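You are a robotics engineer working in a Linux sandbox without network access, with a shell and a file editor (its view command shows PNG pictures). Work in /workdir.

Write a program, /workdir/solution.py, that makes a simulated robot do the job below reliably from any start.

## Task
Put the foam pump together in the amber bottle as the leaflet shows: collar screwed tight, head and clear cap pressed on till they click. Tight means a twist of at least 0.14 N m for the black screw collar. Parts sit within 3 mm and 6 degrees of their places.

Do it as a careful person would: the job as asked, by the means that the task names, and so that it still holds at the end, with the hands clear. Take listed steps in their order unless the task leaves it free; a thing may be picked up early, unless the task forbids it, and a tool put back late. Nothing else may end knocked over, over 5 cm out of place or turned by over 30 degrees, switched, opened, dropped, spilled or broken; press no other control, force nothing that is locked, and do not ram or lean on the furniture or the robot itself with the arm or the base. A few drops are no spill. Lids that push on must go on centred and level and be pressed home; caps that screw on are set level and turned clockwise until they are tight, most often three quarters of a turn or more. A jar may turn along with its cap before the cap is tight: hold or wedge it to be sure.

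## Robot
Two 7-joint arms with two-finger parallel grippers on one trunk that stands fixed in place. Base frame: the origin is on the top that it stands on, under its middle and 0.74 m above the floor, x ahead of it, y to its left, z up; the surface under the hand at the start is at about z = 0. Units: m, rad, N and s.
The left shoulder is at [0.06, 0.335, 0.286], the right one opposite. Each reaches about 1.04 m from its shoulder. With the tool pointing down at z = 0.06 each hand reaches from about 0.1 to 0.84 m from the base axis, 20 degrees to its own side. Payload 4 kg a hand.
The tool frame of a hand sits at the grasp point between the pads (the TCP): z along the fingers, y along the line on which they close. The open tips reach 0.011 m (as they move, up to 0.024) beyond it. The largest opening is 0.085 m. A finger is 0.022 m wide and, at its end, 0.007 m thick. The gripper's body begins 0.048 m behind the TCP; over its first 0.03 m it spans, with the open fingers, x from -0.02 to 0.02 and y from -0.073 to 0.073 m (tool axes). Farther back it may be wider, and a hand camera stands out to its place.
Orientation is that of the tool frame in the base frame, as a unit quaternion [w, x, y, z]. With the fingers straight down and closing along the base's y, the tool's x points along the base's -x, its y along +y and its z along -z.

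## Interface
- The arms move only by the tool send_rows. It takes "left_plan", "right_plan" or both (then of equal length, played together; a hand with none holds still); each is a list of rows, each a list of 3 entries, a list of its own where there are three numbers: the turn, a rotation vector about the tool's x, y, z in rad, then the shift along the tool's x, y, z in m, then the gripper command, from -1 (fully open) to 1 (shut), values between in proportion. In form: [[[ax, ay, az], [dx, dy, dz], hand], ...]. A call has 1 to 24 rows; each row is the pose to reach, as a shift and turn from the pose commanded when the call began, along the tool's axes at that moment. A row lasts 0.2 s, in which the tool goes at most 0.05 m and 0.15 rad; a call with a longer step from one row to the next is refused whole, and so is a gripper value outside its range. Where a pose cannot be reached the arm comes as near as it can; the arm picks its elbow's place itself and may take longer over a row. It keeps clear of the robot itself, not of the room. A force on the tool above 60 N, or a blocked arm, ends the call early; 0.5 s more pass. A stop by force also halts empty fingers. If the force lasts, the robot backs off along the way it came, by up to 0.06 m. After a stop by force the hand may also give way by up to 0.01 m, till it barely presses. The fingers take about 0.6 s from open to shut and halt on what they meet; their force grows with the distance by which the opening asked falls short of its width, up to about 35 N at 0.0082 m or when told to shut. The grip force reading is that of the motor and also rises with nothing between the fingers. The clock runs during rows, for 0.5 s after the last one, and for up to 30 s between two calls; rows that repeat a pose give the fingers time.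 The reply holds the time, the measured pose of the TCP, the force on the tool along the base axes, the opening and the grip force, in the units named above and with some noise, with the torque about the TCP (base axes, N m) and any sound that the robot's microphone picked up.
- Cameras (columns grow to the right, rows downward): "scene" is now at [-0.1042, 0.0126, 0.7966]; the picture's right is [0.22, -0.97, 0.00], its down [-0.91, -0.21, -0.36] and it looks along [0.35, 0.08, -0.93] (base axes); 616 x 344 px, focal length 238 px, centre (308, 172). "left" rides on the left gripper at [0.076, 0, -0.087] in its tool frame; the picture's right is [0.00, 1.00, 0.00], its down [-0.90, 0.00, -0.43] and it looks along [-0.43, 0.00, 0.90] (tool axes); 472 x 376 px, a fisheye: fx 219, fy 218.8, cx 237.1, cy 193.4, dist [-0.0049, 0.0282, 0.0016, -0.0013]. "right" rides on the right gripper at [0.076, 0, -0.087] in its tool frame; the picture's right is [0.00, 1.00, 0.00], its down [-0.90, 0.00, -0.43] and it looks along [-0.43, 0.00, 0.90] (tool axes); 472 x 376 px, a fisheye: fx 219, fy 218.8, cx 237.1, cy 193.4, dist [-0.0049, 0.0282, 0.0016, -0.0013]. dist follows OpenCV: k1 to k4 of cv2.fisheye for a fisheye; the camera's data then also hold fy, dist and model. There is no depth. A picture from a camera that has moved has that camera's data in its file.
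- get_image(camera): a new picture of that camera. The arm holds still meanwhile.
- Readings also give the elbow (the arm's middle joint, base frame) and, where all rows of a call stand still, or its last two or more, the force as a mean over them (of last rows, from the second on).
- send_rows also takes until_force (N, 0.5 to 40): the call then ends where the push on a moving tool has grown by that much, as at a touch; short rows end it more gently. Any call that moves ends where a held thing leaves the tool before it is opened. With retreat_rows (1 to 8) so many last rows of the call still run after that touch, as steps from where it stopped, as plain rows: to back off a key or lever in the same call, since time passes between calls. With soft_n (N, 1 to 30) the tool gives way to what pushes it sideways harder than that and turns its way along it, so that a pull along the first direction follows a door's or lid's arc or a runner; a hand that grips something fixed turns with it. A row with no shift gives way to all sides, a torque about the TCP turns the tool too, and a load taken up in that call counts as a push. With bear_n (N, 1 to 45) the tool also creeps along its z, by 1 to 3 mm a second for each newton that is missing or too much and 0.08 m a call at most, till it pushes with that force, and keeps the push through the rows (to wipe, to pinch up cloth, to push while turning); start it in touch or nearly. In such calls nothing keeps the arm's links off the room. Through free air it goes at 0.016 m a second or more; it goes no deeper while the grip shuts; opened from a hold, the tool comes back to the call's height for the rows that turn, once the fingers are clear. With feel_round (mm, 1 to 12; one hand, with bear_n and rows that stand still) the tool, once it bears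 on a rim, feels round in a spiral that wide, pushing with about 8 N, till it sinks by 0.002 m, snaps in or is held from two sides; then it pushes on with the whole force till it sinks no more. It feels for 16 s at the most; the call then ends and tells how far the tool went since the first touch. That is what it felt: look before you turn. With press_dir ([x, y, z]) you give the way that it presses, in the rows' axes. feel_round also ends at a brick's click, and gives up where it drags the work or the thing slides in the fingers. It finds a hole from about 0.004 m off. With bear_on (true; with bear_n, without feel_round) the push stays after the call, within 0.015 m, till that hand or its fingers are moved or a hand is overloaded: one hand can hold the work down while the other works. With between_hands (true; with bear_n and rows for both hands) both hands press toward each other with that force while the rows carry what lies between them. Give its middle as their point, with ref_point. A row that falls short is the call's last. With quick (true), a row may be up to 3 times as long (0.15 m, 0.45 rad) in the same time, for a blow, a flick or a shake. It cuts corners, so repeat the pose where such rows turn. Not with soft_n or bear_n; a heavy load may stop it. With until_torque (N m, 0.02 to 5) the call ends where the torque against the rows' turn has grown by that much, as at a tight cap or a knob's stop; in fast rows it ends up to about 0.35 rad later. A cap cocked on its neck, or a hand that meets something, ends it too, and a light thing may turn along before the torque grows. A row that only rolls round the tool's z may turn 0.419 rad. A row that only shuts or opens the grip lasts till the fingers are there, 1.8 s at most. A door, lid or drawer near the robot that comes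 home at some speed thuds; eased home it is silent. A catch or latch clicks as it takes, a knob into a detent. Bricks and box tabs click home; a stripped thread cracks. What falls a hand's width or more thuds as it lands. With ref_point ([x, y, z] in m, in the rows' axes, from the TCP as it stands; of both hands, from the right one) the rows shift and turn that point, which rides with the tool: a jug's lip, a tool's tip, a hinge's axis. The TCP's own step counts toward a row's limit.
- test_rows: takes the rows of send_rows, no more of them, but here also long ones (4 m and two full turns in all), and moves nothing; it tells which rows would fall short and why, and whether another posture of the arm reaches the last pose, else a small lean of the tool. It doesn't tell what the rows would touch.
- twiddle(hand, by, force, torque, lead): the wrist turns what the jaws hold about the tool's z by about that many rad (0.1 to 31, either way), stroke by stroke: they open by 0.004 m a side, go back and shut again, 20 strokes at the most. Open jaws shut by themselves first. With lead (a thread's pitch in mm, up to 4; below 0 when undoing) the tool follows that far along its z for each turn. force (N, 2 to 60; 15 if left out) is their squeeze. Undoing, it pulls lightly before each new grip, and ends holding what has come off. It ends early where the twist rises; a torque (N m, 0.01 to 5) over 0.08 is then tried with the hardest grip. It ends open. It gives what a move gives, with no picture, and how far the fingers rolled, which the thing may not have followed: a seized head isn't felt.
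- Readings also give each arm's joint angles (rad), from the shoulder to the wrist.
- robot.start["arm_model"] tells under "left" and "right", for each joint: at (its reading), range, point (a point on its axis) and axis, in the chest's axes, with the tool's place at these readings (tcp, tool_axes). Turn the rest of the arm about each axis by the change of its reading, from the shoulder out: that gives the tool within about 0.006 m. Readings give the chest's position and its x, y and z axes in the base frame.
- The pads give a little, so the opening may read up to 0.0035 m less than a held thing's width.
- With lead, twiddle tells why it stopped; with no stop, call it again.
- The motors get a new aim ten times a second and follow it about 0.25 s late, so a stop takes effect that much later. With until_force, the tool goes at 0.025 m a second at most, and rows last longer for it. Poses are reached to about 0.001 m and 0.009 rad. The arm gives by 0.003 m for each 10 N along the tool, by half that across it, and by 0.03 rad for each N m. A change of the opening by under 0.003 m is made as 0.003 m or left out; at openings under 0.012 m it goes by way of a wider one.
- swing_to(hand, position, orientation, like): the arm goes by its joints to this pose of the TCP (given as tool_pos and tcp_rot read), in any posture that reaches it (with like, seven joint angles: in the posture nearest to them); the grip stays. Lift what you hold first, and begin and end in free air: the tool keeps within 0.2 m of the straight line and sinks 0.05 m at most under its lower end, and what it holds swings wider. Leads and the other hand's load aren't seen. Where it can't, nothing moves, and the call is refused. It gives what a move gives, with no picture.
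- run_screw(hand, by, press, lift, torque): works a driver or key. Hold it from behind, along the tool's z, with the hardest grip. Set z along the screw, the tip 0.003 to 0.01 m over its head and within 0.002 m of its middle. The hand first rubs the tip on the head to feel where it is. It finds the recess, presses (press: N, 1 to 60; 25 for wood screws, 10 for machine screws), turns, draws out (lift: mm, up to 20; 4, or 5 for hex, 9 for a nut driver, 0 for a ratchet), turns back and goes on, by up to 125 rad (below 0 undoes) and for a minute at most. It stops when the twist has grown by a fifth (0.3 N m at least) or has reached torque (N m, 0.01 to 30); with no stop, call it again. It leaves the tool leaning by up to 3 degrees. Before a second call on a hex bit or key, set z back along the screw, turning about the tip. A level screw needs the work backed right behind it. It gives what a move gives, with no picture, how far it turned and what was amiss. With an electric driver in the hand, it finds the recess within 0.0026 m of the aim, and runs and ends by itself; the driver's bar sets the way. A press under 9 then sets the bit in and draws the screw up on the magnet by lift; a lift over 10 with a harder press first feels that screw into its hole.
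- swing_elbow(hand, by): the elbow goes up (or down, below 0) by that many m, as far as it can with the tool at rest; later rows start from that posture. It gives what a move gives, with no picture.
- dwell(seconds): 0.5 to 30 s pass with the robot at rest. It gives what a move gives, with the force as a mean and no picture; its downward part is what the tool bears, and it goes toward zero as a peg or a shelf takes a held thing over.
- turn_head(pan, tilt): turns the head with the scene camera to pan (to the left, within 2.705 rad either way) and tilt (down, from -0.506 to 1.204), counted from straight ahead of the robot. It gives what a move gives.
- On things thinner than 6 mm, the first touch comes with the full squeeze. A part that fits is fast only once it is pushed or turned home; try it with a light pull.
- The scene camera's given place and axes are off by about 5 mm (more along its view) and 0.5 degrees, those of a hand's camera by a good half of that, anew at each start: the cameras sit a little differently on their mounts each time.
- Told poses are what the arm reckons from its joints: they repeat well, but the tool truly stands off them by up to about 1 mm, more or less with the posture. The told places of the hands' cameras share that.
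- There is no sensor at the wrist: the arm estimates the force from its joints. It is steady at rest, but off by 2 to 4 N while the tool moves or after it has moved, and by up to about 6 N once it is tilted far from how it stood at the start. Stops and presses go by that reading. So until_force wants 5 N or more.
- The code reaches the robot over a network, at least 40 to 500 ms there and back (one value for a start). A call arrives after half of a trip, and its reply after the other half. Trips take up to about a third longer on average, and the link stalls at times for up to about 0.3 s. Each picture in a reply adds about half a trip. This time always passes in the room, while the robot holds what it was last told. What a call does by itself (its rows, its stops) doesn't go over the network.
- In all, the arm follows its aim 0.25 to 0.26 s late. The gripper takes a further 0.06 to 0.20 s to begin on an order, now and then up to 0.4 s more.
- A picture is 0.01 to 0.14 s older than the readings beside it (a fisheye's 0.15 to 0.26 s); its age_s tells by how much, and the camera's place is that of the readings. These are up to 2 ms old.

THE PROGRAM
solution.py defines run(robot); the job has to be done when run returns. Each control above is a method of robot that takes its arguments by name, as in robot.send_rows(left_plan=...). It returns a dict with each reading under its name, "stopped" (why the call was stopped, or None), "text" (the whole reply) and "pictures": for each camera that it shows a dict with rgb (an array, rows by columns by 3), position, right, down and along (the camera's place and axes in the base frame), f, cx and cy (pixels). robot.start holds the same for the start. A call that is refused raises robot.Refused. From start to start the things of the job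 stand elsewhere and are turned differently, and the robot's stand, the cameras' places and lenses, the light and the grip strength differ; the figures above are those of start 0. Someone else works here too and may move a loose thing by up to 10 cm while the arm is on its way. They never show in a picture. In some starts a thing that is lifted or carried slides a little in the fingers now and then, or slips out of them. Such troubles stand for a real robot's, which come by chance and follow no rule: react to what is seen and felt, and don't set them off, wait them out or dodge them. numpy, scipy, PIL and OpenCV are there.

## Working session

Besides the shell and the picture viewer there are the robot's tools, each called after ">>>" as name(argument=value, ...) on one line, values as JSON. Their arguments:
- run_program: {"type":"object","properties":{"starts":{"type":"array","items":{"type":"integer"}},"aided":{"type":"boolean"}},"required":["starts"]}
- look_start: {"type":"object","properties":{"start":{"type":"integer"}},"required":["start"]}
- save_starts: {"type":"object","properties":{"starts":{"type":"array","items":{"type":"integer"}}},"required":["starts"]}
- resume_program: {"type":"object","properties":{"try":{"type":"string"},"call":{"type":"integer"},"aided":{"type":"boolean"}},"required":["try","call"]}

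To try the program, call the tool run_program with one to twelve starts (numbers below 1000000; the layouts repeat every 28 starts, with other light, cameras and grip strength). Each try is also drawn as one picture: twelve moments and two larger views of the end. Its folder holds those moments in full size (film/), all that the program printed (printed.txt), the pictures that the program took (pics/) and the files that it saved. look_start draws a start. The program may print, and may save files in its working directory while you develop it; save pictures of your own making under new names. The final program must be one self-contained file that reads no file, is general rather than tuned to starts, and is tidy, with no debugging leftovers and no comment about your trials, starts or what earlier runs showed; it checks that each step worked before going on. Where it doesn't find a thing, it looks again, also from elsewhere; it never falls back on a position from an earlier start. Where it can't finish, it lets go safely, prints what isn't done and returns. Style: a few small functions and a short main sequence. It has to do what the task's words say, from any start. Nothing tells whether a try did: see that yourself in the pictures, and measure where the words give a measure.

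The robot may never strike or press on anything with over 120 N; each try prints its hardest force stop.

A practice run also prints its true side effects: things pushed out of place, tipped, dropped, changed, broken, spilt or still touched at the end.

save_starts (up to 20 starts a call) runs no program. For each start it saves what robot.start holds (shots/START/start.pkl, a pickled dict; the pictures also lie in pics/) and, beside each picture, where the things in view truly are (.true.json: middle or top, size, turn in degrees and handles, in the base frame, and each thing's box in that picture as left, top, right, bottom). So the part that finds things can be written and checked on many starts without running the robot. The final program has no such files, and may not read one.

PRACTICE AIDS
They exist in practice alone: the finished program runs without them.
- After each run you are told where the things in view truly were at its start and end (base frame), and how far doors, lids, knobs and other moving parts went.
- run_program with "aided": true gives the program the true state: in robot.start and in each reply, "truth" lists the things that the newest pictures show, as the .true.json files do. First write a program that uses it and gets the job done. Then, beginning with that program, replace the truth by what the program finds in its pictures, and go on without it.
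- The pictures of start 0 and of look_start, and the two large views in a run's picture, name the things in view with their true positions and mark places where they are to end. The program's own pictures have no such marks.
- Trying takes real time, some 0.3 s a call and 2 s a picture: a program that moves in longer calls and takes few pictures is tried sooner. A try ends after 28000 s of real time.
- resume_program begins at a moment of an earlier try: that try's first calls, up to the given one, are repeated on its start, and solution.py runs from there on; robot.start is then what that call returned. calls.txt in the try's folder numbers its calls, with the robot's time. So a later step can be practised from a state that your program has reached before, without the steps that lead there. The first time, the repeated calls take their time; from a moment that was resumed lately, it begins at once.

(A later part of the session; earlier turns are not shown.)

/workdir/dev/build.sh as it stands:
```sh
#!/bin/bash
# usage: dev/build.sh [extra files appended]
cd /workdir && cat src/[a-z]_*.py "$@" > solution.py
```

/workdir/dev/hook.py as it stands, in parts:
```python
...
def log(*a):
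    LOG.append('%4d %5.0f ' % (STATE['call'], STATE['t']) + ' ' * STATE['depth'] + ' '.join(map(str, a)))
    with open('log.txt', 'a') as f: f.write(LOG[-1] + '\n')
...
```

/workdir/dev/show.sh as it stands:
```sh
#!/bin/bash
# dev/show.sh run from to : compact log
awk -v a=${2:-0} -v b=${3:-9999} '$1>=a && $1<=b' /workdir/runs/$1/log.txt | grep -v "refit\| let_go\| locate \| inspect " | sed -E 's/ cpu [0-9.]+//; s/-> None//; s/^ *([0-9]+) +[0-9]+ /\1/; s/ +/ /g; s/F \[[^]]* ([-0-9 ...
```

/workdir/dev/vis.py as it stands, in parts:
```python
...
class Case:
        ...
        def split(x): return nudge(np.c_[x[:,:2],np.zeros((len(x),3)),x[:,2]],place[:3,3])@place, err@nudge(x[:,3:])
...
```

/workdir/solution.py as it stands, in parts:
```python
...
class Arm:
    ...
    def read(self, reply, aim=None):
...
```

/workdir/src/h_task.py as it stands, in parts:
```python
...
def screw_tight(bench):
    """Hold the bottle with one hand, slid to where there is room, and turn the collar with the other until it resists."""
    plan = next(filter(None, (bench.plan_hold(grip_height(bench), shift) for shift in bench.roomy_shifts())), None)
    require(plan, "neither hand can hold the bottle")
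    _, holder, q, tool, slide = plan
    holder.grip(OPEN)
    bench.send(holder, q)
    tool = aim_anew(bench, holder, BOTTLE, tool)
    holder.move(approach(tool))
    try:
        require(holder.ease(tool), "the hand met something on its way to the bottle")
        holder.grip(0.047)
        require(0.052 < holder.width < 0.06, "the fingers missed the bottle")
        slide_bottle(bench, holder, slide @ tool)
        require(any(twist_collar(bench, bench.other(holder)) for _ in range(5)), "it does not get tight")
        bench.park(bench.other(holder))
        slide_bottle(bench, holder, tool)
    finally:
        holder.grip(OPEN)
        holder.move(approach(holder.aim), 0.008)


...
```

```bash
cd /workdir; dev/show.sh 066_start37 168 9999 170 | head -150
```

```text
168RESUMED miss 0.0020000000000000018
168add collar 
177 spot collar -> True q0.30/1234 [-0.1 0.8 -0.5] tilt 0/0
177 pick collar left w46.7 g0.1 tilt -0 vert 0 h 22 op 9
178 grip left [64.7] -> [64.9] gf 0.2 Fz -1.7
183 confirm collar -> q0.33/681 [-0.0 0.8 -0.5] tilt 0/0
185 move left touch 6.0 True at [310.1 -338.4 42.1] short [0.1 -0.2 -0.4] Fz 0.8 w [64.9]
186 grip left [39.7] -> [45.9] gf 34.6 Fz 0.9
187 put left 
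189 watchers left -> parked
190 check_hold left -> q0.19/838 [-0.7 0.1 0.7] tilt 0/0
190 confirm bottle -> q0.22/624 [2.0 -0.9 -0.5] tilt 0/0
192 move left touch 6.0 False at [160.6 -229.9 150.8] short [-0.4 -0.2 11.9] Fz -1.5 w [45.9]
194 check_hold left -> q0.16/790 [-0.4 -0.1 0.1] tilt 0/1
194 confirm bottle -> q0.32/499 [0.6 -0.5 -0.5] tilt 0/0
196 move left touch 6.0 False at [159.9 -229.7 144.7] short [0.1 -0.3 5.6] Fz -0.7 w [45.9]
199 move left touch 6.0 False at [160.6 -229.5 145.3] short [-0.5 -0.1 6.2] Fz -1.2 w [45.9]
202 move left touch 6.0 True at [160.4 -228.7 140.9] short [-0.1 -0.4 1.8] Fz 3.2 w [45.9]
203 grip left [64.7] -> [65.3] gf 0.1 Fz 0.2
212 confirm bottle -> q0.25/1852 [-0.1 0.5 -0.5] tilt 0/0
212 spot_fitted collar -> q0.27/1241 [0.1 0.5 0.2] tilt 1/0 true [0.16, -0.228, 0.126]
212 screw_tight 
213 grip right [85.0] -> [85.3] gf 0.0 Fz 0.7
214 swing astray right [ 0.782 0.305 0.459 2.1 -0.332 1.309 -1.726] [ 1.589 -0.021 0.188 2.222 0.059 0.868 -2.334] got [ 1.435 -0.019 0.031 2.22 0.058 0.867 -2.337]
221 confirm bottle -> q0.20/1393 [0.3 0.2 -0.5] tilt 0/0
223 move right touch 6.0 True at [152.7 -224.1 37.4] short [0.0 -0.1 -0.4] Fz -1.2 w [85.3]
224 grip right [47.0] -> [55.8] gf 43.0 Fz -1.
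224 slide_bottle right 
225 TRUTH moved bottle [0.16, -0.228, 0.057] -> [0.195, -0.144, 0.057] tilt 0
225 TRUTH moved barrel [0.16, -0.227, 0.069] -> [0.195, -0.144, 0.069] tilt 0
225 TRUTH moved piston [0.16, -0.227, 0.134] -> [0.195, -0.144, 0.134] tilt 0
225 TRUTH moved collar [0.16, -0.228, 0.126] -> [0.195, -0.144, 0.126] tilt 0
225 move right touch 18.0 True at [186.7 -142.9 37.6] short [0.3 0.5 -0.2] Fz -2. w [55.8]
225 twist_collar left 
226 grip left [70.0] -> [70.4] gf 0.1 Fz -2.3
232 confirm bottle -> q0.24/951 [-0.2 -0.2 -0.5] tilt 0/0
234 move left touch 6.0 True at [194.6 -144.3 138.0] short [-0.2 -0.1 0.1] Fz 0.5 w [70.4]
235 TRUTH moved collar [0.195, -0.144, 0.126] -> [0.195, -0.144, 0.123] tilt 0
235 twiddle {'stopped': None, 't': 765.8, 'fingers rolled': 6.458, 'strokes': 6} [0.1943, -0.1436, 0.1362] | ['fingers rolled: 6.458', 'strokes: 6']
236 grip left [70.0] -> [69.7] gf 0.1 Fz -0.6
237 twist_collar left 
238 grip left [70.0] -> [69.7] gf 0.1 Fz -1.
240 confirm bottle -> q0.24/955 [-0.3 -0.4 -0.5] tilt 0/0
242 move left touch 6.0 True at [194.6 -144.7 134.5] short [-0.1 -0.3 -0.3] Fz 0.2 w [69.7]
243 TRUTH moved collar [0.195, -0.144, 0.123] -> [0.195, -0.144, 0.12] tilt 0
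243 twiddle {'stopped': None, 't': 837.1, 'fingers rolled': 6.458, 'strokes': 6} [0.1942, -0.1438, 0.1337] | ['fingers rolled: 6.458', 'strokes: 6']
244 grip left [70.0] -> [70.0] gf 0.0 Fz -0.4
245 twist_collar left 
246 grip left [70.0] -> [70.0] gf 0.1 Fz 0.
248 confirm bottle -> q0.24/964 [-0.1 -0.7 -0.5] tilt 0/0
250 move left touch 6.0 True at [194.6 -144.2 131.3] short [-0.3 0.5 -0.4] Fz -1.3 w [70.0]
251 STOP twiddle the twist at the wrist rose to the torque asked for
251 twiddle {'stopped': 'the twist at the wrist rose to the torque asked for', 't': 866.8, 'fingers rolled': 0.367, 'strokes': 2} [0.1949, -0.1438, 0.1325] | ['fingers ro
252 grip left [70.0] -> [70.4] gf 0.1 Fz 0.2
256 slide_bottle right 
257 TRUTH moved bottle [0.195, -0.144, 0.057] -> [0.16, -0.228, 0.057] tilt 0
257 TRUTH moved barrel [0.194, -0.144, 0.069] -> [0.16, -0.227, 0.069] tilt 0
257 TRUTH moved piston [0.194, -0.144, 0.134] -> [0.159, -0.228, 0.134] tilt 0
257 TRUTH moved collar [0.195, -0.144, 0.119] -> [0.16, -0.228, 0.12] tilt 0
257 move right touch 18.0 True at [152.3 -223.9 37.9] short [-0.4 0.1 0.1] Fz -2.3 w [55.8]
258 grip right [85.0] -> [85.3] gf 0.0 Fz -2.3
268 confirm bottle -> q0.20/1805 [0.5 0.8 -0.5] tilt 0/0
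268 spot_fitted collar -> q0.21/1174 [0.6 0.8 0.6] tilt 1/0 true [0.16, -0.228, 0.119]
268add gauze 
274 spot gauze -> True q0.26/130 [0.6 0.2 0.0] tilt 0/0
274 pick gauze right w9.0 g0.6 tilt -0 vert 0 h 22 op 9
275 grip right [27.0] -> [27.5] gf 0.0 Fz -1.6
277 confirm gauze -> q0.14/72 [0.3 0.2 0.0] tilt 0/0
279 move right touch 6.0 True at [314.0 -444.7 57.4] short [-0.3 0.1 -0.1] Fz 0.1 w [27.5]
280 grip right [6.0] -> [9.2] gf 31.9 Fz 0.2
281 put right 
287 watchers right -> 
289 check_hold right -> q0.25/92 [-0.4 -0.0 -0.2] tilt 0/0
289 confirm bottle -> q0.24/1376 [0.3 0.4 -0.5] tilt 0/0
291 move right touch 6.0 False at [160.5 -227.6 186.4] short [0.3 0.3 1.7] Fz 0. w [9.2]
292 grip right [27.0] -> [26.9] gf 0.1 Fz -0.4
299 confirm bottle -> q0.23/1629 [0.3 0.5 -0.5] tilt 0/0
299 spot_fitted gauze -> q0.36/151 [1.0 0.5 0.0] tilt 4/0 true [0.16, -0.228, 0.16]
299add head 
305 spot head -> True q0.25/353 [0.9 0.8 -0.4] tilt 90/90
305 pick head right w20.5 g1.1 tilt -90 vert 0 h 0 op 9
306 grip right [38.5] -> [38.8] gf 0.1 Fz 0.5
308 confirm head -> q0.28/215 [1.1 1.0 -0.4] tilt 90/90
310 move right touch 6.0 True at [349.8 -520.9 37.1] short [0.3 0.3 -0.2] Fz -0.2 w [38.8]
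311 grip right [17.5] -> [20.1] gf 17.1 Fz -0.2
312 put right 
315 SLID head [-0.5 -0.5 -2.5] up in tool [ 0.962 -0.252 -0.11 ] tilt 17 w 0.0197 in swing_to
318 watchers right -> 
320 check_hold right -> q0.34/439 [-1.4 0.7 0.5] tilt 0/2
320 confirm bottle -> q0.19/999 [-0.9 0.5 -0.5] tilt 0/0
322 move right touch 6.0 True at [172.9 -233.8 156.5] short [-0.9 -0.3 1.6] Fz 7.6 w [19.7]
323 move right touch 18.0 True at [172.0 -233.4 151.0] short [-0.9 0.4 5.5] Fz 17.1 w [19.7]
324 grip right [38.5] -> [38.8] gf 0.1 Fz 1.4
331 confirm bottle -> q0.20/1705 [-0.5 1.0 -0.5] tilt 0/0
331 spot_fitted head -> q0.35/470 [-0.9 0.4 -0.5] tilt 1/1 true [0.158, -0.23, 0.165]
331 press_home head 
332 grip right [0.0] -> [0.0] gf 35.5 Fz -2.
335 confirm bottle -> q0.19/782 [-0.4 0.5 -0.5] tilt 0/0
343 move right touch None True at [160.2 -227.6 203.2] short [0.6 -0.1 1.9] Fz 4.7 w [0.0]
344 move right touch None True at [160.3 -226.8 203.0] short [1.4 0.6 3.7] Fz 11. w [0.0]
345 move right touch None True at [159.8 -227.3 202.8] short [1.8 0.9 5.5] Fz 13.9 w [0.0]
346 TRUTH moved head [0.158, -0.229, 0.164] -> [0.158, -0.23, 0.161] tilt 0
346 heard snap
346 move right touch None True at [159.4 -227.5 199.9] short [1.7 0.9 4.6] Fz 12.5 w [0.0]
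352 confirm bottle -> q0.20/1736 [0.1 1.2 -0.5] tilt 0/0
352 spot_fitted head -> q0.35/464 [-0.1 0.0 -1.2] tilt 4/1 true [0.158, -0.23, 0.162]
352add cap 
357 spot cap -> True q0.39/435 [0.4 0.4 -0.5] tilt 0/0
357 pick cap right w46.3 g0.2 tilt -15 vert 15 h 24 op 9
358 grip right [64.3] -> [63.9] gf 0.0 Fz 0.4
361 confirm cap -> q0.44/243 [0.6 -0.3 -0.5] tilt 0/0
363 move right touch 6.0 True at [365.0 -380.7 43.7] short [-0.4 -0.3 -0.4] Fz 1.1 w [63.9]
364 grip right [43.3] -> [45.6] gf 12.5 Fz 1.3
365 put right 
367 watchers right -> parked
368 check_hold right -> q0.30/413 [0.1 -0.8 0.6] tilt 0/1
368 confirm bottle -> q0.27/356 [1.1 -2.3 -0.5] tilt 0/0
370 move right touch 6.0 False at [159.7 -227.7 168.8] short [-0.2 0.1 5.2] Fz -0.5 w [46.2]
372 check_hold right -> q0.25/424 [0.9 -0.4 -1.0] tilt 0/2
372 confirm bottle -> q0.40/198 [0.6 -0.4 -0.5] tilt 0/0
374 move right touch 6.0 False at [159.7 -225.5 165.3] short [0.4 0.0 1.5] Fz 0.9 w [46.2]
375 grip right [64.3] -> [64.9] gf 0.1 Fz 0.2
382 confirm bottle -> q0.27/1293 [0.5 0.9 -0.5] tilt 0/0
382 spot_fitted cap -> q0.32/621 [0.5 0.7 -0.9] tilt 0/0 true [0.16, -0.228, 0.157]
382 press_home cap 
383 grip right [0.0] -> [0.0] gf 35.3 Fz -1.4
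386 confirm bottle -> q0.26/532 [0.0 1.6 -0.5] tilt 0/0
395 move right touch None True at [160.4 -226.7 206.9] short [0.4 -0.3 1.1] Fz 3.9 w [0.0]
396 move right touch None True at [160.7 -226.2 206.7] short [0.7 0.2 2.9] Fz 9.5 w [0.0]
397 move right touch None True at [160.8 -226.2 206.4] short [1.7 0.6 4.6] Fz 15.8 w [0.0]
398 heard snap
398 move right touch None True at [159.9 -226.4 205.5] short [1.9 0.8 5.7] Fz 18.1 w [0.0]
404 confirm bottle -> q0.32/1273 [0.7 0.9 -0.5] tilt 0/0
404 spot_fitted cap -> q0.38/610 [0.4 0.9 -1.2] tilt 1/0 true [0.16, -0.228, 0.156]
404withdraw 
406END
```

```bash
cd /workdir && sed -i 's/bench.other(holder)) for _ in range(5))/bench.other(holder)) for _ in range(8))/' src/h_task.py && dev/build.sh dev/aid.py dev/hook.py && python3 -c "import ast;ast.parse(open('solution.py').read())"
```

```text
(no output)
```

>>> run_program(starts=[47,50,51,52,53,54,55,56,59,60,61,63], aided=true)

```text
start 47: the program ran to its end; ended at 2077 s after 820 calls; force stops 0; side effects: none; picture: runs/067_start47/film.png
truly, at the start (base frame, m): amber bottle middle [0.197, 0.152, 0.057], turned -123.0 degrees; neck seal middle [0.112, 0.015, 0.026], turned -90.0 degrees; pump barrel middle [0.192, -0.195, 0.072], turned -90.0 degrees; pump spring middle [0.112, -0.055, 0.035], turned -90.0 degrees; teal piston middle [0.22, 0.098, 0.009], turned -4.0 degrees; yellow gauze insert middle [0.112, -0.125, 0.031], turned -90.0 degrees; black screw collar middle [0.192, -0.055, 0.028], turned -90.0 degrees; white pump head middle [0.057, -0.156, 0.011], turned -177.0 degrees; clear dust cap middle [0.192, -0.125, 0.036], turned -90.0 degrees; leaflet middle [0.435, 0.272, 0.133], turned -89.0 degrees
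truly, at the end (base frame, m): amber bottle middle [0.198, 0.153, 0.057], turned -120.0 degrees; neck seal middle [0.582, 0.446, 0.005], turned -148.0 degrees; pump barrel middle [0.39, -0.056, 0.012], turned 141.0 degrees; pump spring middle [0.112, -0.055, 0.035], turned -90.0 degrees; teal piston middle [0.22, 0.098, 0.009], turned -4.0 degrees; yellow gauze insert middle [0.112, -0.125, 0.031], turned -90.0 degrees; black screw collar middle [0.192, -0.055, 0.028], turned -90.0 degrees; white pump head middle [0.057, -0.156, 0.011], turned -177.0 degrees; clear dust cap middle [0.192, -0.125, 0.036], turned -90.0 degrees
pump barrel: it does not go in
pump barrel: the amber bottle is nowhere to be seen
pump barrel: the amber bottle is nowhere to be seen
pump barrel: the amber bottle is nowhere to be seen
pump barrel: the amber bottle is nowhere to be seen
pump barrel: the amber bottle is nowhere to be seen
pump barrel: the amber bottle is nowhere to be seen
pump barrel: the amber bottle is nowhere to be seen
gave up on the pump barrel
Not done: pump barrel, pump spring, teal piston, black screw collar, yellow gauze insert, white pump head, clear dust cap
calls 820 t 2076.7 cpu 259

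start 50: the program ran to its end; ended at 1166 s after 418 calls; force stops 0; side effects: none; picture: runs/067_start50/film.png
truly, at the start (base frame, m): amber bottle middle [0.148, 0.12, 0.057], turned -111.0 degrees; neck seal middle [0.112, 0.015, 0.026], turned -90.0 degrees; pump barrel middle [0.252, -0.194, 0.012], turned 162.0 degrees; pump spring middle [0.112, -0.055, 0.035], turned -90.0 degrees; teal piston middle [0.17, 0.019, 0.035], turned -137.0 degrees; yellow gauze insert middle [0.112, -0.125, 0.031], turned -90.0 degrees; black screw collar middle [0.246, -0.037, 0.023], turned -82.0 degrees; white pump head middle [0.129, -0.208, 0.021], turned -94.0 degrees; clear dust cap middle [0.061, -0.156, 0.032], turned -99.0 degrees; leaflet middle [0.422, 0.184, 0.133], turned -95.0 degrees
truly, at the end (base frame, m): amber bottle middle [0.147, 0.12, 0.057], turned -112.0 degrees; black screw collar middle [0.147, 0.12, 0.119], turned -61.0 degrees; white pump head middle [0.149, 0.118, 0.161], turned 57.0 degrees; clear dust cap middle [0.147, 0.12, 0.156], turned -33.0 degrees
neck seal: the fingers did not get hold of it
The pump is put together.
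calls 418 t 1165.8 cpu 159

start 51: the program ran to its end; ended at 1306 s after 465 calls; force stops 0; side effects: none; picture: runs/067_start51/film.png
truly, at the start (base frame, m): amber bottle middle [0.204, 0.173, 0.057], turned -79.0 degrees; neck seal middle [0.112, 0.015, 0.026], turned -90.0 degrees; pump barrel middle [0.192, -0.195, 0.072], turned -90.0 degrees; pump spring middle [0.112, -0.055, 0.035], turned -90.0 degrees; teal piston middle [0.022, -0.134, 0.009], turned 91.0 degrees; yellow gauze insert middle [0.112, -0.125, 0.031], turned -90.0 degrees; black screw collar middle [0.189, 0.0, 0.028], turned -33.0 degrees; white pump head middle [0.134, -0.159, 0.02], turned 74.0 degrees; clear dust cap middle [0.192, -0.125, 0.036], turned -90.0 degrees; leaflet middle [0.408, 0.182, 0.133], turned -93.0 degrees
truly, at the end (base frame, m): amber bottle middle [0.204, 0.173, 0.057], turned -78.0 degrees; teal piston middle [0.204, 0.173, 0.134], turned 54.0 degrees; black screw collar middle [0.204, 0.173, 0.119], turned -48.0 degrees; white pump head middle [0.207, 0.172, 0.161], turned 65.0 degrees; clear dust cap middle [0.204, 0.173, 0.156], turned -67.0 degrees
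pump barrel: it slipped out of the fingers
yellow gauze insert: it slipped out of the fingers
white pump head: the fingers did not get hold of it
The pump is put together.
calls 465 t 1306.2 cpu 174

start 52: the program ran to its end; ended at 961 s after 361 calls; force stops 0; side effects: none; picture: runs/067_start52/film.png
truly, at the start (base frame, m): amber bottle middle [0.199, 0.166, 0.057], turned -102.0 degrees; neck seal middle [0.112, 0.015, 0.026], turned -90.0 degrees; pump barrel middle [0.192, -0.195, 0.072], turned -90.0 degrees; pump spring middle [0.112, -0.055, 0.035], turned -90.0 degrees; teal piston middle [0.172, 0.005, 0.035], turned -25.0 degrees; yellow gauze insert middle [0.112, -0.125, 0.031], turned -90.0 degrees; black screw collar middle [0.192, -0.055, 0.028], turned -90.0 degrees; white pump head middle [0.032, -0.241, 0.011], turned -141.0 degrees; clear dust cap middle [0.192, -0.125, 0.036], turned -90.0 degrees; leaflet middle [0.414, 0.129, 0.133], turned -81.0 degrees
truly, at the end (base frame, m): amber bottle middle [0.2, 0.166, 0.057], turned -101.0 degrees; teal piston middle [0.2, 0.167, 0.134], turned -35.0 degrees; black screw collar middle [0.2, 0.166, 0.119], turned -158.0 degrees; white pump head middle [0.198, 0.169, 0.161], turned -135.0 degrees; clear dust cap middle [0.2, 0.166, 0.156], turned -80.0 degrees
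The pump is put together.
calls 361 t 961.1 cpu 143

start 53: the program ran to its end; ended at 1396 s after 464 calls; force stops 0; side effects: none; picture: runs/067_start53/film.png
truly, at the start (base frame, m): amber bottle middle [0.159, 0.174, 0.057], turned -82.0 degrees; neck seal middle [0.112, 0.015, 0.026], turned -90.0 degrees; pump barrel middle [0.111, -0.175, 0.019], turned 127.0 degrees; pump spring middle [0.112, -0.055, 0.035], turned -90.0 degrees; teal piston middle [0.226, 0.008, 0.035], turned -109.0 degrees; yellow gauze insert middle [0.112, -0.125, 0.031], turned -90.0 degrees; black screw collar middle [0.192, -0.055, 0.028], turned -90.0 degrees; white pump head middle [0.178, 0.075, 0.011], turned 4.0 degrees; clear dust cap middle [0.192, -0.125, 0.036], turned -90.0 degrees; leaflet middle [0.418, 0.169, 0.133], turned -81.0 degrees; pump drying board middle [0.152, -0.09, 0.047], turned -90.0 degrees
truly, at the end (base frame, m): amber bottle middle [0.161, 0.173, 0.057], turned -83.0 degrees; black screw collar middle [0.161, 0.173, 0.119], turned -157.0 degrees; white pump head middle [0.159, 0.172, 0.161], turned -50.0 degrees; clear dust cap middle [0.161, 0.173, 0.156], turned -45.0 degrees
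The pump is put together.
calls 464 t 1396.1 cpu 149

start 54: the program ran to its end; ended at 1072 s after 376 calls; force stops 0; side effects: none; picture: runs/067_start54/film.png
truly, at the start (base frame, m): amber bottle middle [0.186, 0.135, 0.057], turned -92.0 degrees; neck seal middle [0.112, 0.015, 0.026], turned -90.0 degrees; pump barrel middle [0.231, -0.189, 0.016], turned -19.0 degrees; pump spring middle [0.112, -0.055, 0.035], turned -90.0 degrees; teal piston middle [0.201, 0.037, 0.035], turned 171.0 degrees; yellow gauze insert middle [0.112, -0.125, 0.031], turned -90.0 degrees; black screw collar middle [0.192, -0.055, 0.028], turned -90.0 degrees; white pump head middle [0.096, -0.223, 0.02], turned -176.0 degrees; clear dust cap middle [0.192, -0.125, 0.036], turned -90.0 degrees; leaflet middle [0.41, 0.287, 0.133], turned -104.0 degrees; pump drying board middle [0.152, -0.09, 0.047], turned -90.0 degrees
truly, at the end (base frame, m): amber bottle middle [0.187, 0.135, 0.057], turned -98.0 degrees; black screw collar middle [0.187, 0.135, 0.119], turned -112.0 degrees; white pump head middle [0.184, 0.137, 0.161], turned -134.0 degrees; clear dust cap middle [0.187, 0.135, 0.156], turned -30.0 degrees; leaflet middle [0.41, 0.287, 0.133], turned -104.0 degrees
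The pump is put together.
calls 376 t 1072.4 cpu 146

start 55: the program ran to its end; ended at 1262 s after 445 calls; force stops 0; side effects: none; picture: runs/067_start55/film.png
truly, at the start (base frame, m): amber bottle middle [0.165, 0.143, 0.057], turned -73.0 degrees; neck seal middle [0.112, 0.015, 0.026], turned -90.0 degrees; pump barrel middle [0.192, -0.195, 0.072], turned -90.0 degrees; pump spring middle [0.112, -0.055, 0.035], turned -90.0 degrees; teal piston middle [0.249, 0.086, 0.009], turned 171.0 degrees; yellow gauze insert middle [0.112, -0.125, 0.031], turned -90.0 degrees; black screw collar middle [0.192, -0.055, 0.028], turned -90.0 degrees; white pump head middle [0.106, -0.225, 0.02], turned 128.0 degrees; clear dust cap middle [0.192, -0.125, 0.036], turned -90.0 degrees; leaflet middle [0.415, 0.183, 0.133], turned -86.0 degrees
truly, at the end (base frame, m): amber bottle middle [0.17, 0.141, 0.057], turned -68.0 degrees; black screw collar middle [0.17, 0.141, 0.119], turned -118.0 degrees; white pump head middle [0.171, 0.145, 0.161], turned 162.0 degrees; clear dust cap middle [0.17, 0.141, 0.156], turned -66.0 degrees
black screw collar: the amber bottle is no longer where it was
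The pump is put together.
calls 445 t 1262.1 cpu 169

start 56: the program ran to its end; ended at 1034 s after 322 calls; force stops 0; side effects: none; picture: runs/067_start56/film.png
truly, at the start (base frame, m): amber bottle middle [0.168, 0.183, 0.057], turned -71.0 degrees; neck seal middle [0.112, 0.015, 0.026], turned -90.0 degrees; pump barrel middle [0.208, -0.236, 0.016], turned -108.0 degrees; pump spring middle [0.112, -0.055, 0.035], turned -90.0 degrees; teal piston middle [0.208, 0.049, 0.035], turned 17.0 degrees; yellow gauze insert middle [0.112, -0.125, 0.031], turned -90.0 degrees; black screw collar middle [0.192, -0.055, 0.028], turned -90.0 degrees; white pump head middle [0.114, -0.261, 0.015], turned -71.0 degrees; clear dust cap middle [0.192, -0.125, 0.036], turned -90.0 degrees; leaflet middle [0.405, 0.17, 0.133], turned -99.0 degrees; pump drying board middle [0.152, -0.09, 0.047], turned -90.0 degrees
truly, at the end (base frame, m): amber bottle middle [0.166, 0.182, 0.057], turned -74.0 degrees; teal piston middle [0.166, 0.182, 0.134], turned 76.0 degrees; yellow gauze insert middle [0.166, -0.036, 0.014], turned -61.0 degrees; black screw collar middle [0.166, 0.182, 0.119], turned -180.0 degrees; white pump head middle [0.114, -0.261, 0.015], turned -71.0 degrees; clear dust cap middle [0.192, -0.125, 0.036], turned -90.0 degrees
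yellow gauze insert: it slipped out of the fingers
yellow gauze insert: neither hand can get at it
yellow gauze insert: neither hand can get at it
yellow gauze insert: neither hand can get at it
yellow gauze insert: neither hand can get at it
yellow gauze insert: neither hand can get at it
yellow gauze insert: neither hand can get at it
yellow gauze insert: neither hand can get at it
gave up on the yellow gauze insert
Not done: yellow gauze insert, white pump head, clear dust cap
calls 322 t 1033.5 cpu 158

start 59: the program ran to its end; ended at 1152 s after 404 calls; force stops 0; side effects: none; picture: runs/067_start59/film.png
truly, at the start (base frame, m): amber bottle middle [0.179, 0.137, 0.057], turned -74.0 degrees; neck seal middle [0.102, 0.019, 0.026], turned -90.0 degrees; pump barrel middle [0.204, -0.224, 0.017], turned 84.0 degrees; pump spring middle [0.101, -0.051, 0.035], turned -90.0 degrees; teal piston middle [0.175, 0.049, 0.035], turned -122.0 degrees; yellow gauze insert middle [0.101, -0.121, 0.031], turned -90.0 degrees; black screw collar middle [0.181, -0.051, 0.028], turned -90.0 degrees; white pump head middle [0.098, -0.249, 0.015], turned -86.0 degrees; clear dust cap middle [0.181, -0.121, 0.036], turned -90.0 degrees; leaflet middle [0.417, 0.212, 0.133], turned -71.0 degrees
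truly, at the end (base frame, m): amber bottle middle [0.176, 0.137, 0.057], turned -75.0 degrees; black screw collar middle [0.176, 0.137, 0.119], turned -148.0 degrees; white pump head middle [0.178, 0.139, 0.162], turned 149.0 degrees; clear dust cap middle [0.176, 0.137, 0.156], turned -75.0 degrees
The pump is put together.
calls 404 t 1151.8 cpu 157

start 60: the program ran to its end; ended at 1345 s after 475 calls; force stops 0; side effects: none; picture: runs/067_start60/film.png
truly, at the start (base frame, m): amber bottle middle [0.176, -0.236, 0.057], turned -37.0 degrees; neck seal middle [0.196, -0.348, 0.026], turned -44.0 degrees; pump barrel middle [0.472, -0.42, 0.012], turned -11.0 degrees; pump spring middle [0.247, -0.396, 0.035], turned -44.0 degrees; teal piston middle [0.342, -0.469, 0.035], turned -26.0 degrees; yellow gauze insert middle [0.297, -0.444, 0.031], turned -44.0 degrees; black screw collar middle [0.302, -0.338, 0.028], turned -44.0 degrees; white pump head middle [0.385, -0.558, 0.015], turned -38.0 degrees; clear dust cap middle [0.353, -0.386, 0.036], turned -44.0 degrees; leaflet middle [0.205, 0.073, 0.133], turned -40.0 degrees; pump drying board middle [0.3, -0.391, 0.047], turned -44.0 degrees
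truly, at the end (base frame, m): amber bottle middle [0.176, -0.233, 0.057], turned -36.0 degrees; black screw collar middle [0.176, -0.233, 0.119], turned -107.0 degrees; white pump head middle [0.175, -0.229, 0.161], turned -161.0 degrees; clear dust cap middle [0.176, -0.233, 0.156], turned 80.0 degrees; leaflet middle [0.205, 0.073, 0.133], turned -40.0 degrees
pump barrel: it slipped out of the fingers
clear dust cap: it is not in its place
The pump is put together.
calls 475 t 1345.0 cpu 193

start 61: the program ran to its end; ended at 1519 s after 670 calls; force stops 0; side effects: none; picture: runs/067_start61/film.png
truly, at the start (base frame, m): amber bottle middle [0.166, -0.217, 0.057], turned -41.0 degrees; neck seal middle [0.193, -0.338, 0.026], turned -49.0 degrees; pump barrel middle [0.391, -0.444, 0.072], turned -49.0 degrees; pump spring middle [0.239, -0.39, 0.035], turned -49.0 degrees; teal piston middle [0.211, -0.232, 0.009], turned 21.0 degrees; yellow gauze insert middle [0.284, -0.443, 0.031], turned -49.0 degrees; black screw collar middle [0.329, -0.306, 0.025], turned 82.0 degrees; white pump head middle [0.258, -0.421, 0.02], turned -122.0 degrees; clear dust cap middle [0.345, -0.391, 0.036], turned -49.0 degrees; leaflet middle [0.299, 0.044, 0.133], turned -49.0 degrees; pump drying board middle [0.292, -0.391, 0.047], turned -49.0 degrees
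truly, at the end (base frame, m): amber bottle middle [0.167, -0.215, 0.057], turned -39.0 degrees; black screw collar middle [0.167, -0.215, 0.119], turned 176.0 degrees; white pump head middle [0.165, -0.218, 0.162], turned -30.0 degrees; clear dust cap middle [0.167, -0.215, 0.156], turned -33.0 degrees; leaflet middle [0.299, 0.044, 0.133], turned -49.0 degrees
pump barrel: it does not go in
pump barrel: it does not go in
The pump is put together.
calls 670 t 1519.4 cpu 169

start 63: the program ran to its end; ended at 1376 s after 487 calls; force stops 0; side effects: none; picture: runs/067_start63/film.png
truly, at the start (base frame, m): amber bottle middle [0.193, 0.109, 0.057], turned -86.0 degrees; neck seal middle [0.112, 0.015, 0.026], turned -90.0 degrees; pump barrel middle [0.157, -0.206, 0.018], turned 166.0 degrees; pump spring middle [0.112, -0.055, 0.035], turned -90.0 degrees; teal piston middle [0.192, 0.015, 0.035], turned -90.0 degrees; yellow gauze insert middle [0.112, -0.125, 0.031], turned -90.0 degrees; black screw collar middle [0.192, -0.055, 0.028], turned -90.0 degrees; white pump head middle [0.029, -0.195, 0.011], turned 61.0 degrees; clear dust cap middle [0.242, -0.17, 0.032], turned 26.0 degrees; leaflet middle [0.405, 0.285, 0.133], turned -97.0 degrees
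truly, at the end (base frame, m): amber bottle middle [0.206, 0.108, 0.057], turned -77.0 degrees; teal piston middle [0.206, 0.108, 0.134], turned -80.0 degrees; black screw collar middle [0.206, 0.108, 0.119], turned -135.0 degrees; white pump head middle [0.207, 0.112, 0.161], turned 163.0 degrees; clear dust cap middle [0.206, 0.108, 0.156], turned -1.0 degrees
black screw collar: the amber bottle is no longer where it was
black screw collar: the amber bottle is no longer where it was
black screw collar: the amber bottle is no longer where it was
The pump is put together.
calls 487 t 1375.5 cpu 163
```

```bash
cd /workdir; dev/show.sh 067_start47 0 230 150 | awk '/add seal/{p=1} p' | head -120
```

```text
26add seal 
31 spot seal -> True q0.56/570 [-0.5 0.4 -0.5] tilt 0/0
31 pick seal right w10.0 g4.5 tilt -0 vert 0 h 17 op 5
32 grip right [20.0] -> [20.1] gf 0.1 Fz -0.9
34 confirm seal -> q0.54/300 [-0.9 1.5 -0.5] tilt 0/0
36 move right touch 6.0 False at [111.5 2.1 50.2] short [0.4 0.2 7.5] Fz 1.1 w [20.1]
38 grip right [8.3] -> [9.9] gf 8.6 Fz -0.5
39 put right 
42 watchers right -> 
44 check_hold right -> q0.31/495 [-0.6 0.4 -0.8] tilt 0/1
44 confirm bottle -> q0.34/776 [-0.5 -0.2 -0.5] tilt 0/0
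46 move right touch 6.0 False at [188.2 139.3 136.4] short [0.0 0.1 2.2] Fz 1.1 w [9.9]
47 grip right [13.5] -> [13.5] gf 0.0 Fz 0.5
48 move right touch 30 True at [188.4 139.3 121.6] short [0.3 0.0 0.2] Fz -0.3 w [13.5]
49 grip right [20.0] -> [19.5] gf 0.0 Fz -0.3
56 confirm bottle -> q0.39/1486 [-0.2 -0.9 -0.5] tilt 0/0
56 spot_fitted seal -> q0.58/627 [0.5 -1.1 -0.6] tilt 0/0 true [0.196, 0.152, 0.112]
56add barrel 
61 spot barrel -> True q0.37/1237 [-0.5 0.6 0.0] tilt 0/0
61 pick barrel left w28.5 g1.5 tilt -0 vert 0 h122 op 9
62 grip left [46.5] -> [46.5] gf 0.1 Fz -0.7
65 confirm barrel -> q0.40/438 [-0.1 -0.6 0.0] tilt 0/0
67 move left touch 6.0 True at [191.9 -195.2 147.8] short [0.0 0.4 -0.4] Fz 0.2 w [46.5]
68 grip left [25.5] -> [27.9] gf 17.2 Fz 0.3
69 put left 
72 watchers left -> 
74 check_hold left -> q0.24/857 [0.6 0.3 1.5] tilt 0/1
74 confirm bottle -> q0.39/963 [-0.7 0.3 -0.5] tilt 0/0
76 SLID barrel [4.5 -2.3 -0.6] up in tool [ 0.004 -0.002 -1. ] tilt 6 w 0.0279 in send_rows
76 move left touch 6.0 False at [195.2 151.0 161.9] short [-0.3 -0.7 19.9] Fz 0.4 w [27.9]
79 check_hold left -> q0.28/441 [1.8 -5.9 1.2] tilt 0/6
79 confirm bottle -> q0.29/1021 [-1.0 0.6 -0.5] tilt 0/1
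81 move left touch 6.0 False at [194.8 153.2 160.6] short [0.7 -0.4 19.6] Fz 0.6 w [27.9]
84 move left touch 6.0 False at [196.5 152.8 160.2] short [1.1 -0.8 19.2] Fz 1. w [27.9]
87 move left touch 6.0 False at [194.6 153.9 160.2] short [-0.2 -0.9 19.2] Fz 1.3 w [27.9]
90 move left touch 6.0 False at [193.7 154.4 160.2] short [0.2 -0.4 19.2] Fz 0.9 w [27.9]
93 move left touch 6.0 False at [193.2 152.7 160.2] short [0.4 -0.9 19.2] Fz 0.9 w [27.9]
96 move left touch 6.0 False at [193.5 152.0 160.4] short [0.0 -0.5 19.4] Fz 0.5 w [27.9]
99 move left touch 6.0 False at [195.3 151.9 160.1] short [0.5 -0.6 19.1] Fz -0.3 w [27.9]
102 check_hold left -> q0.26/463 [2.4 -5.9 0.8] tilt 0/6
102 confirm bottle -> q0.29/1005 [-0.5 1.5 -0.5] tilt 0/2
104 move left touch 6.0 False at [195.2 154.7 160.4] short [0.2 -0.4 19.8] Fz -0.4 w [27.9]
107 move left touch 6.0 False at [196.2 154.1 160.2] short [-0.1 -1.0 19.6] Fz 0.2 w [27.9]
110 move left touch 6.0 False at [195.8 155.6 160.4] short [0.2 -0.6 19.8] Fz -0.1 w [27.9]
113 move left touch 6.0 False at [194.8 155.9 160.1] short [0.5 -0.3 19.5] Fz 0.7 w [27.9]
116 move left touch 6.0 False at [194.6 154.3 160.1] short [0.9 -0.8 19.5] Fz 1. w [27.9]
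119 move left touch 6.0 False at [194.7 153.4 160.2] short [0.4 -0.5 19.6] Fz 1.6 w [27.9]
122 move left touch 6.0 False at [196.2 153.4 160.1] short [0.6 -0.5 19.5] Fz 1.3 w [27.9]
125 SLID barrel [-2.1 -0.9 0.3] up in tool [ 0.004 -0.002 -1. ] tilt 4 w 0.0279 in send_rows
125 move left touch 6.0 False at [197.6 153.8 160.2] short [0.0 -1.3 19.6] Fz 0.6 w [27.9]
128 move left touch 6.0 False at [197.9 155.9 160.4] short [0.7 -0.5 19.8] Fz 1.4 w [27.9]
131 move left touch 6.0 False at [196.4 156.8 160.1] short [0.1 -0.5 19.5] Fz 0.5 w [27.9]
134 move left touch 6.0 False at [195.7 156.8 160.2] short [0.7 -0.9 19.6] Fz -0.1 w [27.9]
137 move left touch 6.0 False at [194.3 156.8 160.3] short [0.6 -0.5 19.7] Fz 0.9 w [27.9]
140 move left touch 6.0 False at [193.6 155.4 160.3] short [0.9 -1.0 19.7] Fz 0.2 w [27.9]
143 move left touch 6.0 False at [193.2 154.4 160.2] short [0.8 -0.7 19.6] Fz -1.1 w [27.9]
146 move left touch 6.0 False at [193.5 152.9 160.2] short [0.8 -0.9 19.6] Fz -0.6 w [27.9]
149 move left touch 6.0 False at [194.2 152.2 160.1] short [0.5 -0.6 19.5] Fz -0.2 w [27.9]
151 SLID barrel [1.9 1.4 -0.6] up in tool [ 0.004 -0.002 -1. ] tilt 5 w 0.0279 in send_rows
152 move left touch 6.0 False at [195.7 151.8 159.8] short [0.7 -0.7 19.2] Fz -0.3 w [27.9]
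155 move left touch 6.0 False at [196.5 151.9 160.2] short [0.2 -0.9 19.6] Fz 0.1 w [27.9]
158 move left touch 6.0 False at [198.1 152.8 160.0] short [0.9 -1.0 19.4] Fz -0.1 w [27.9]
160 SLID barrel [-2.8 -0.4 0.2] up in tool [ 0.004 -0.002 -1. ] tilt 3 w 0.0279 in send_rows
160 TROUBLE it does not go in
160 recover barrel 
163 TRUTH moved seal [0.196, 0.155, 0.227] -> [0.363, 0.159, 0.262] tilt 9
164 TRUTH moved seal [0.363, 0.159, 0.262] -> [0.245, 0.325, 0.215] tilt 12
165 TRUTH moved seal [0.245, 0.325, 0.215] -> [0.309, 0.174, 0.156] tilt 11
167 TRUTH moved seal [0.309, 0.174, 0.156] -> [0.252, 0.17, 0.136] tilt 30
168 spot bottle -> True q0.29/248 [-0.4 -2.2 -0.5] tilt 0/0
169 TRUTH moved seal [0.252, 0.17, 0.136] -> [0.18, 0.035, 0.238] tilt 20
171 TRUTH moved seal [0.131, 0.065, 0.225] -> [0.083, 0.184, 0.159] tilt 21
174 spot bottle -> True q0.24/972 [0.1 -1.7 -0.5] tilt 0/0
175 TRUTH moved seal [0.053, 0.144, 0.146] -> [0.304, 0.033, 0.15] tilt 15
177 TRUTH moved seal [0.304, 0.033, 0.15] -> [0.345, -0.079, 0.152] tilt 22
178 spot bottle -> True q0.17/412 [-1.9 -4.7 -0.5] tilt 0/0
179 TRUTH moved seal [0.345, -0.079, 0.152] -> [0.146, -0.115, 0.397] tilt 10
180 TRUTH moved seal [0.146, -0.115, 0.397] -> [0.058, -0.093, 0.147] tilt 17
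182 TRUTH moved seal [0.058, -0.094, 0.147] -> [0.048, -0.163, 0.274] tilt 9
183 TRUTH moved seal [0.048, -0.163, 0.274] -> [0.123, -0.191, 0.216] tilt 12
184 TRUTH moved seal [0.123, -0.191, 0.216] -> [0.073, -0.094, 0.147] tilt 28
185 spot bottle -> True q0.23/367 [0.1 0.2 -0.5] tilt 0/0
186 TRUTH moved seal [0.073, -0.094, 0.147] -> [0.212, -0.119, 0.236] tilt 18
187 TRUTH moved seal [0.212, -0.119, 0.236] -> [0.259, 0.216, 0.123] tilt 17
188 TRUTH moved seal [0.259, 0.216, 0.123] -> [0.303, 0.41, 0.154] tilt 14
190 TRUTH moved seal [0.304, 0.41, 0.154] -> [0.295, 0.514, 0.148] tilt 22
191 spot bottle -> False q0.00/0 [-198.0 -152.7 999.5] tilt 0/0
192 TRUTH moved seal [0.295, 0.514, 0.148] -> [-0.026, 0.474, 0.138] tilt 27
194 TRUTH moved seal [-0.026, 0.474, 0.138] -> [0.117, 0.515, 0.14] tilt 27
195 spot bottle -> False q0.00/0 [-198.3 -153.0 999.5] tilt 0/0
196 TRUTH moved seal [0.117, 0.515, 0.14] -> [0.581, 0.61, 0.237] tilt 26
197 TRUTH moved seal [0.581, 0.61, 0.237] -> [0.601, 0.273, 0.153] tilt 13
199 TRUTH moved seal [0.601, 0.273, 0.153] -> [0.63, 0.184, 0.196] tilt 6
200 TRUTH moved seal [0.63, 0.184, 0.196] -> [0.633, 0.149, 0.144] tilt 26
201 spot bottle -> False q-0.12/98 [-200.4 -153.2 999.5] tilt 0/0
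202 TRUTH moved seal [0.633, 0.149, 0.144] -> [0.385, -0.266, 0.153] tilt 14
204 TRUTH moved seal [0.385, -0.266, 0.153] -> [0.274, -0.243, 0.151] tilt 19
205 spot bottle -> False q0.00/0 [-197.2 -152.3 999.5] tilt 0/0
206 TRUTH moved seal [0.274, -0.243, 0.151] -> [0.31, -0.307, 0.331] tilt 24
207 TRUTH moved seal [0.31, -0.307, 0.331] -> [0.105, -0.218, 0.15] tilt 24
209 TRUTH moved seal [0.105, -0.218, 0.15] -> [0.289, -0.244, 0.251] tilt 38
210 TRUTH moved seal [0.289, -0.244, 0.251] -> [0.077, -0.174, 0.135] tilt 27
211 spot bottle -> False q0.00/0 [-198.1 -153.4 999.5] tilt 0/0
212 TRUTH moved seal [0.077, -0.174, 0.134] -> [0.181, -0.266, 0.25] tilt 40
213 TRUTH moved seal [0.181, -0.266, 0.25] -> [0.519, -0.033, 0.141] tilt 27
215 TRUTH moved seal [0.519, -0.033, 0.141] -> [0.577, -0.052, 0.159] tilt 7
216 spot bottle -> False q0.00/0 [-198.5 -153.3 999.5] tilt 0/0
217 TRUTH moved seal [0.577, -0.052, 0.159] -> [0.62, 0.222, 0.202] tilt 8
218 TRUTH moved seal [0.62, 0.222, 0.202] -> [0.601, 0.391, 0.15] tilt 16
220 TRUTH moved seal [0.601, 0.391, 0.15] -> [0.605, 0.467, 0.163] tilt 13
221 spot bottle -> False q0.00/0 [-197.8 -153.5 999.5] tilt 0/0
222 TRUTH moved seal [0.605, 0.467, 0.163] -> [0.498, 0.684, 0.197] tilt 7
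223 TRUTH moved seal [0.498, 0.684, 0.197] -> [0.412, 0.69, 0.14] tilt 24
225 TRUTH moved seal [0.412, 0.689, 0.14] -> [0.328, 0.679, 0.163] tilt 10
226 spot bottle -> False q-0.09/48 [-199.4 -153.4 999.5] tilt 0/0
227 TRUTH moved seal [0.328, 0.679, 0.163] -> [0.066, 0.707, 0.162] tilt 4
229 TRUTH moved seal [0.066, 0.707, 0.162] -> [0.165, 0.67, 0.121] tilt 36
230 spot bottle -> False q0.00/0 [-198.7 -153.1 999.5] tilt 0/0
```

```bash
cd /workdir && cat > dev/puts.sh <<'E'
#!/bin/bash
# dev/puts.sh part runs... : the shorts of each lowering
p=$1; shift
for r in "$@"; do echo "$(basename $r): $(awk -v p=$p '$3=="add"{on=($4==p)} on' $r/log.txt | awk '/ put /{pu=1; printf "| "} / grip /{pu=0} pu&&/check_hold/{match($0,/\[[^]]*\] tilt [0-9]+\/[0-9]+/); printf "H%s ", substr($0,RSTART,RLENGTH)} pu&&/ move .*touch/{match($0,/short \[[^]]*\]/); split(substr($0,RSTART+7,RLENGTH-8),a," "); printf "%s ",a[3]} /SLID/{match($0,/tilt [0-9]+/); printf "S(%s) ", substr($0,RSTART+5,RLENGTH-5)} /spot_fitted/{match($0,/true.*\]/); printf "=> %s ", substr($0,RSTART+5,RLENGTH-5)} /TROUBLE/{printf "T "}' | sed 's/ tilt /t/g' | cut -c1-${W:-330})"; done
E
chmod +x dev/puts.sh; dev/puts.sh barrel runs/064_* runs/067_*
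```

```text
064_start37: | H[-1.1 0.1 -0.5]t0/2 1.9 => [0.161, -0.229, 0.069] 
064_start38: | H[0.4 0.0 -0.8]t0/0 1.0 => [0.12, -0.206, 0.069] 
064_start39: | H[0.9 -0.9 0.1]t0/1 2.0 => [0.163, -0.203, 0.069] 
064_start40: | H[-1.4 -0.4 -0.1]t0/0 1.6 => [0.167, -0.204, 0.069] 
064_start41: | S(30) H[0.8 -0.3 -0.7]t8/8 1.2 => [0.184, 0.134, 0.069] 
064_start42: | H[0.3 -0.4 0.3]t0/0 1.6 => [0.153, 0.177, 0.069] 
064_start43: | H[-1.2 -0.1 0.1]t0/1 2.2 => [0.163, -0.221, 0.069] 
064_start44: | H[-0.8 0.1 -0.3]t0/1 2.2 => [0.154, 0.119, 0.069] 
064_start45: | S(38) T T T T T T T T T 
064_start46: | H[0.2 0.7 0.0]t0/0 3.4 => [0.196, 0.173, 0.069] 
064_start48: | H[-0.9 0.8 -0.3]t0/1 2.3 => [0.184, 0.179, 0.069] 
064_start49: | S(143) T | H[0.2 0.4 -0.2]t0/1 1.9 => [0.192, 0.108, 0.069] 
067_start47: | H[0.6 0.3 1.5]t0/1 S(6) 19.9 H[1.8 -5.9 1.2]t0/6 19.6 19.2 19.2 19.2 19.2 19.4 19.1 H[2.4 -5.9 0.8]t0/6 19.8 19.6 19.8 19.5 19.5 19.6 19.5 S(4) 19.6 19.8 19.5 19.6 19.7 19.7 19.6 19.6 19.5 S(5) 19.2 19.6 19.4 S(3) T T T S(17) T T T T T T 2.3 
067_start50: | H[-0.1 -1.1 -0.1]t0/1 1.4 => [0.147, 0.12, 0.069] 
067_start51: T | H[0.5 -0.2 -0.2]t0/1 1.5 => [0.204, 0.173, 0.069] 
067_start52: | H[1.0 -0.1 -0.4]t0/0 1.9 => [0.199, 0.166, 0.069] 
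067_start53: | H[-1.3 1.9 -0.8]t0/1 S(3) 20.9 H[-3.9 2.2 -1.6]t0/3 12.1 12.2 12.2 12.2 11.7 11.7 11.6 H[-4.2 2.2 -0.9]t0/4 S(5) 11.5 10.6 10.8 10.6 10.1 10.1 10.1 S(7) 10.6 11.3 S(12) 9.1 6.9 6.8 S(9) 5.1 3.2 => [0.161, 0.172, 0.069] 
067_start54: | H[-0.2 0.5 0.2]t0/2 S(0) 1.3 => [0.185, 0.134, 0.069] 
067_start55: | H[-0.1 -0.2 -0.6]t0/0 1.2 => [0.165, 0.144, 0.069] 
067_start56: | H[-0.3 -0.2 -0.3]t0/1 1.9 => [0.167, 0.183, 0.069] 
067_start59: | H[-0.8 0.6 -0.3]t0/1 1.8 => [0.179, 0.138, 0.069] 
067_start60: | S(81) T | H[-0.7 -0.1 -0.5]t0/1 0.9 => [0.176, -0.236, 0.069] 
067_start61: | H[-0.2 -0.4 -0.0]t0/1 S(5) 18.1 H[2.5 -3.1 -1.0]t0/5 17.5 17.4 S(6) 17.2 17.3 17.4 17.4 17.2 H[4.0 -4.0 -0.9]t0/6 17.2 17.0 17.5 17.2 17.1 S(10) 17.2 16.0 15.8 15.6 15.9 15.9 16.0 16.1 16.1 16.2 S(10) 16.1 15.7 14.8 S(12) 14.8 14.9 15.2 15.0 15.0 14.7 14.4 14.5 14.3 14.8 14.9 15.2 15.2 14.9 14.7 14.6 15.0 14.3 S(10) T | H[8.7 
067_start63: | H[-0.5 0.6 -0.1]t0/0 2.0 => [0.192, 0.108, 0.069] 
```

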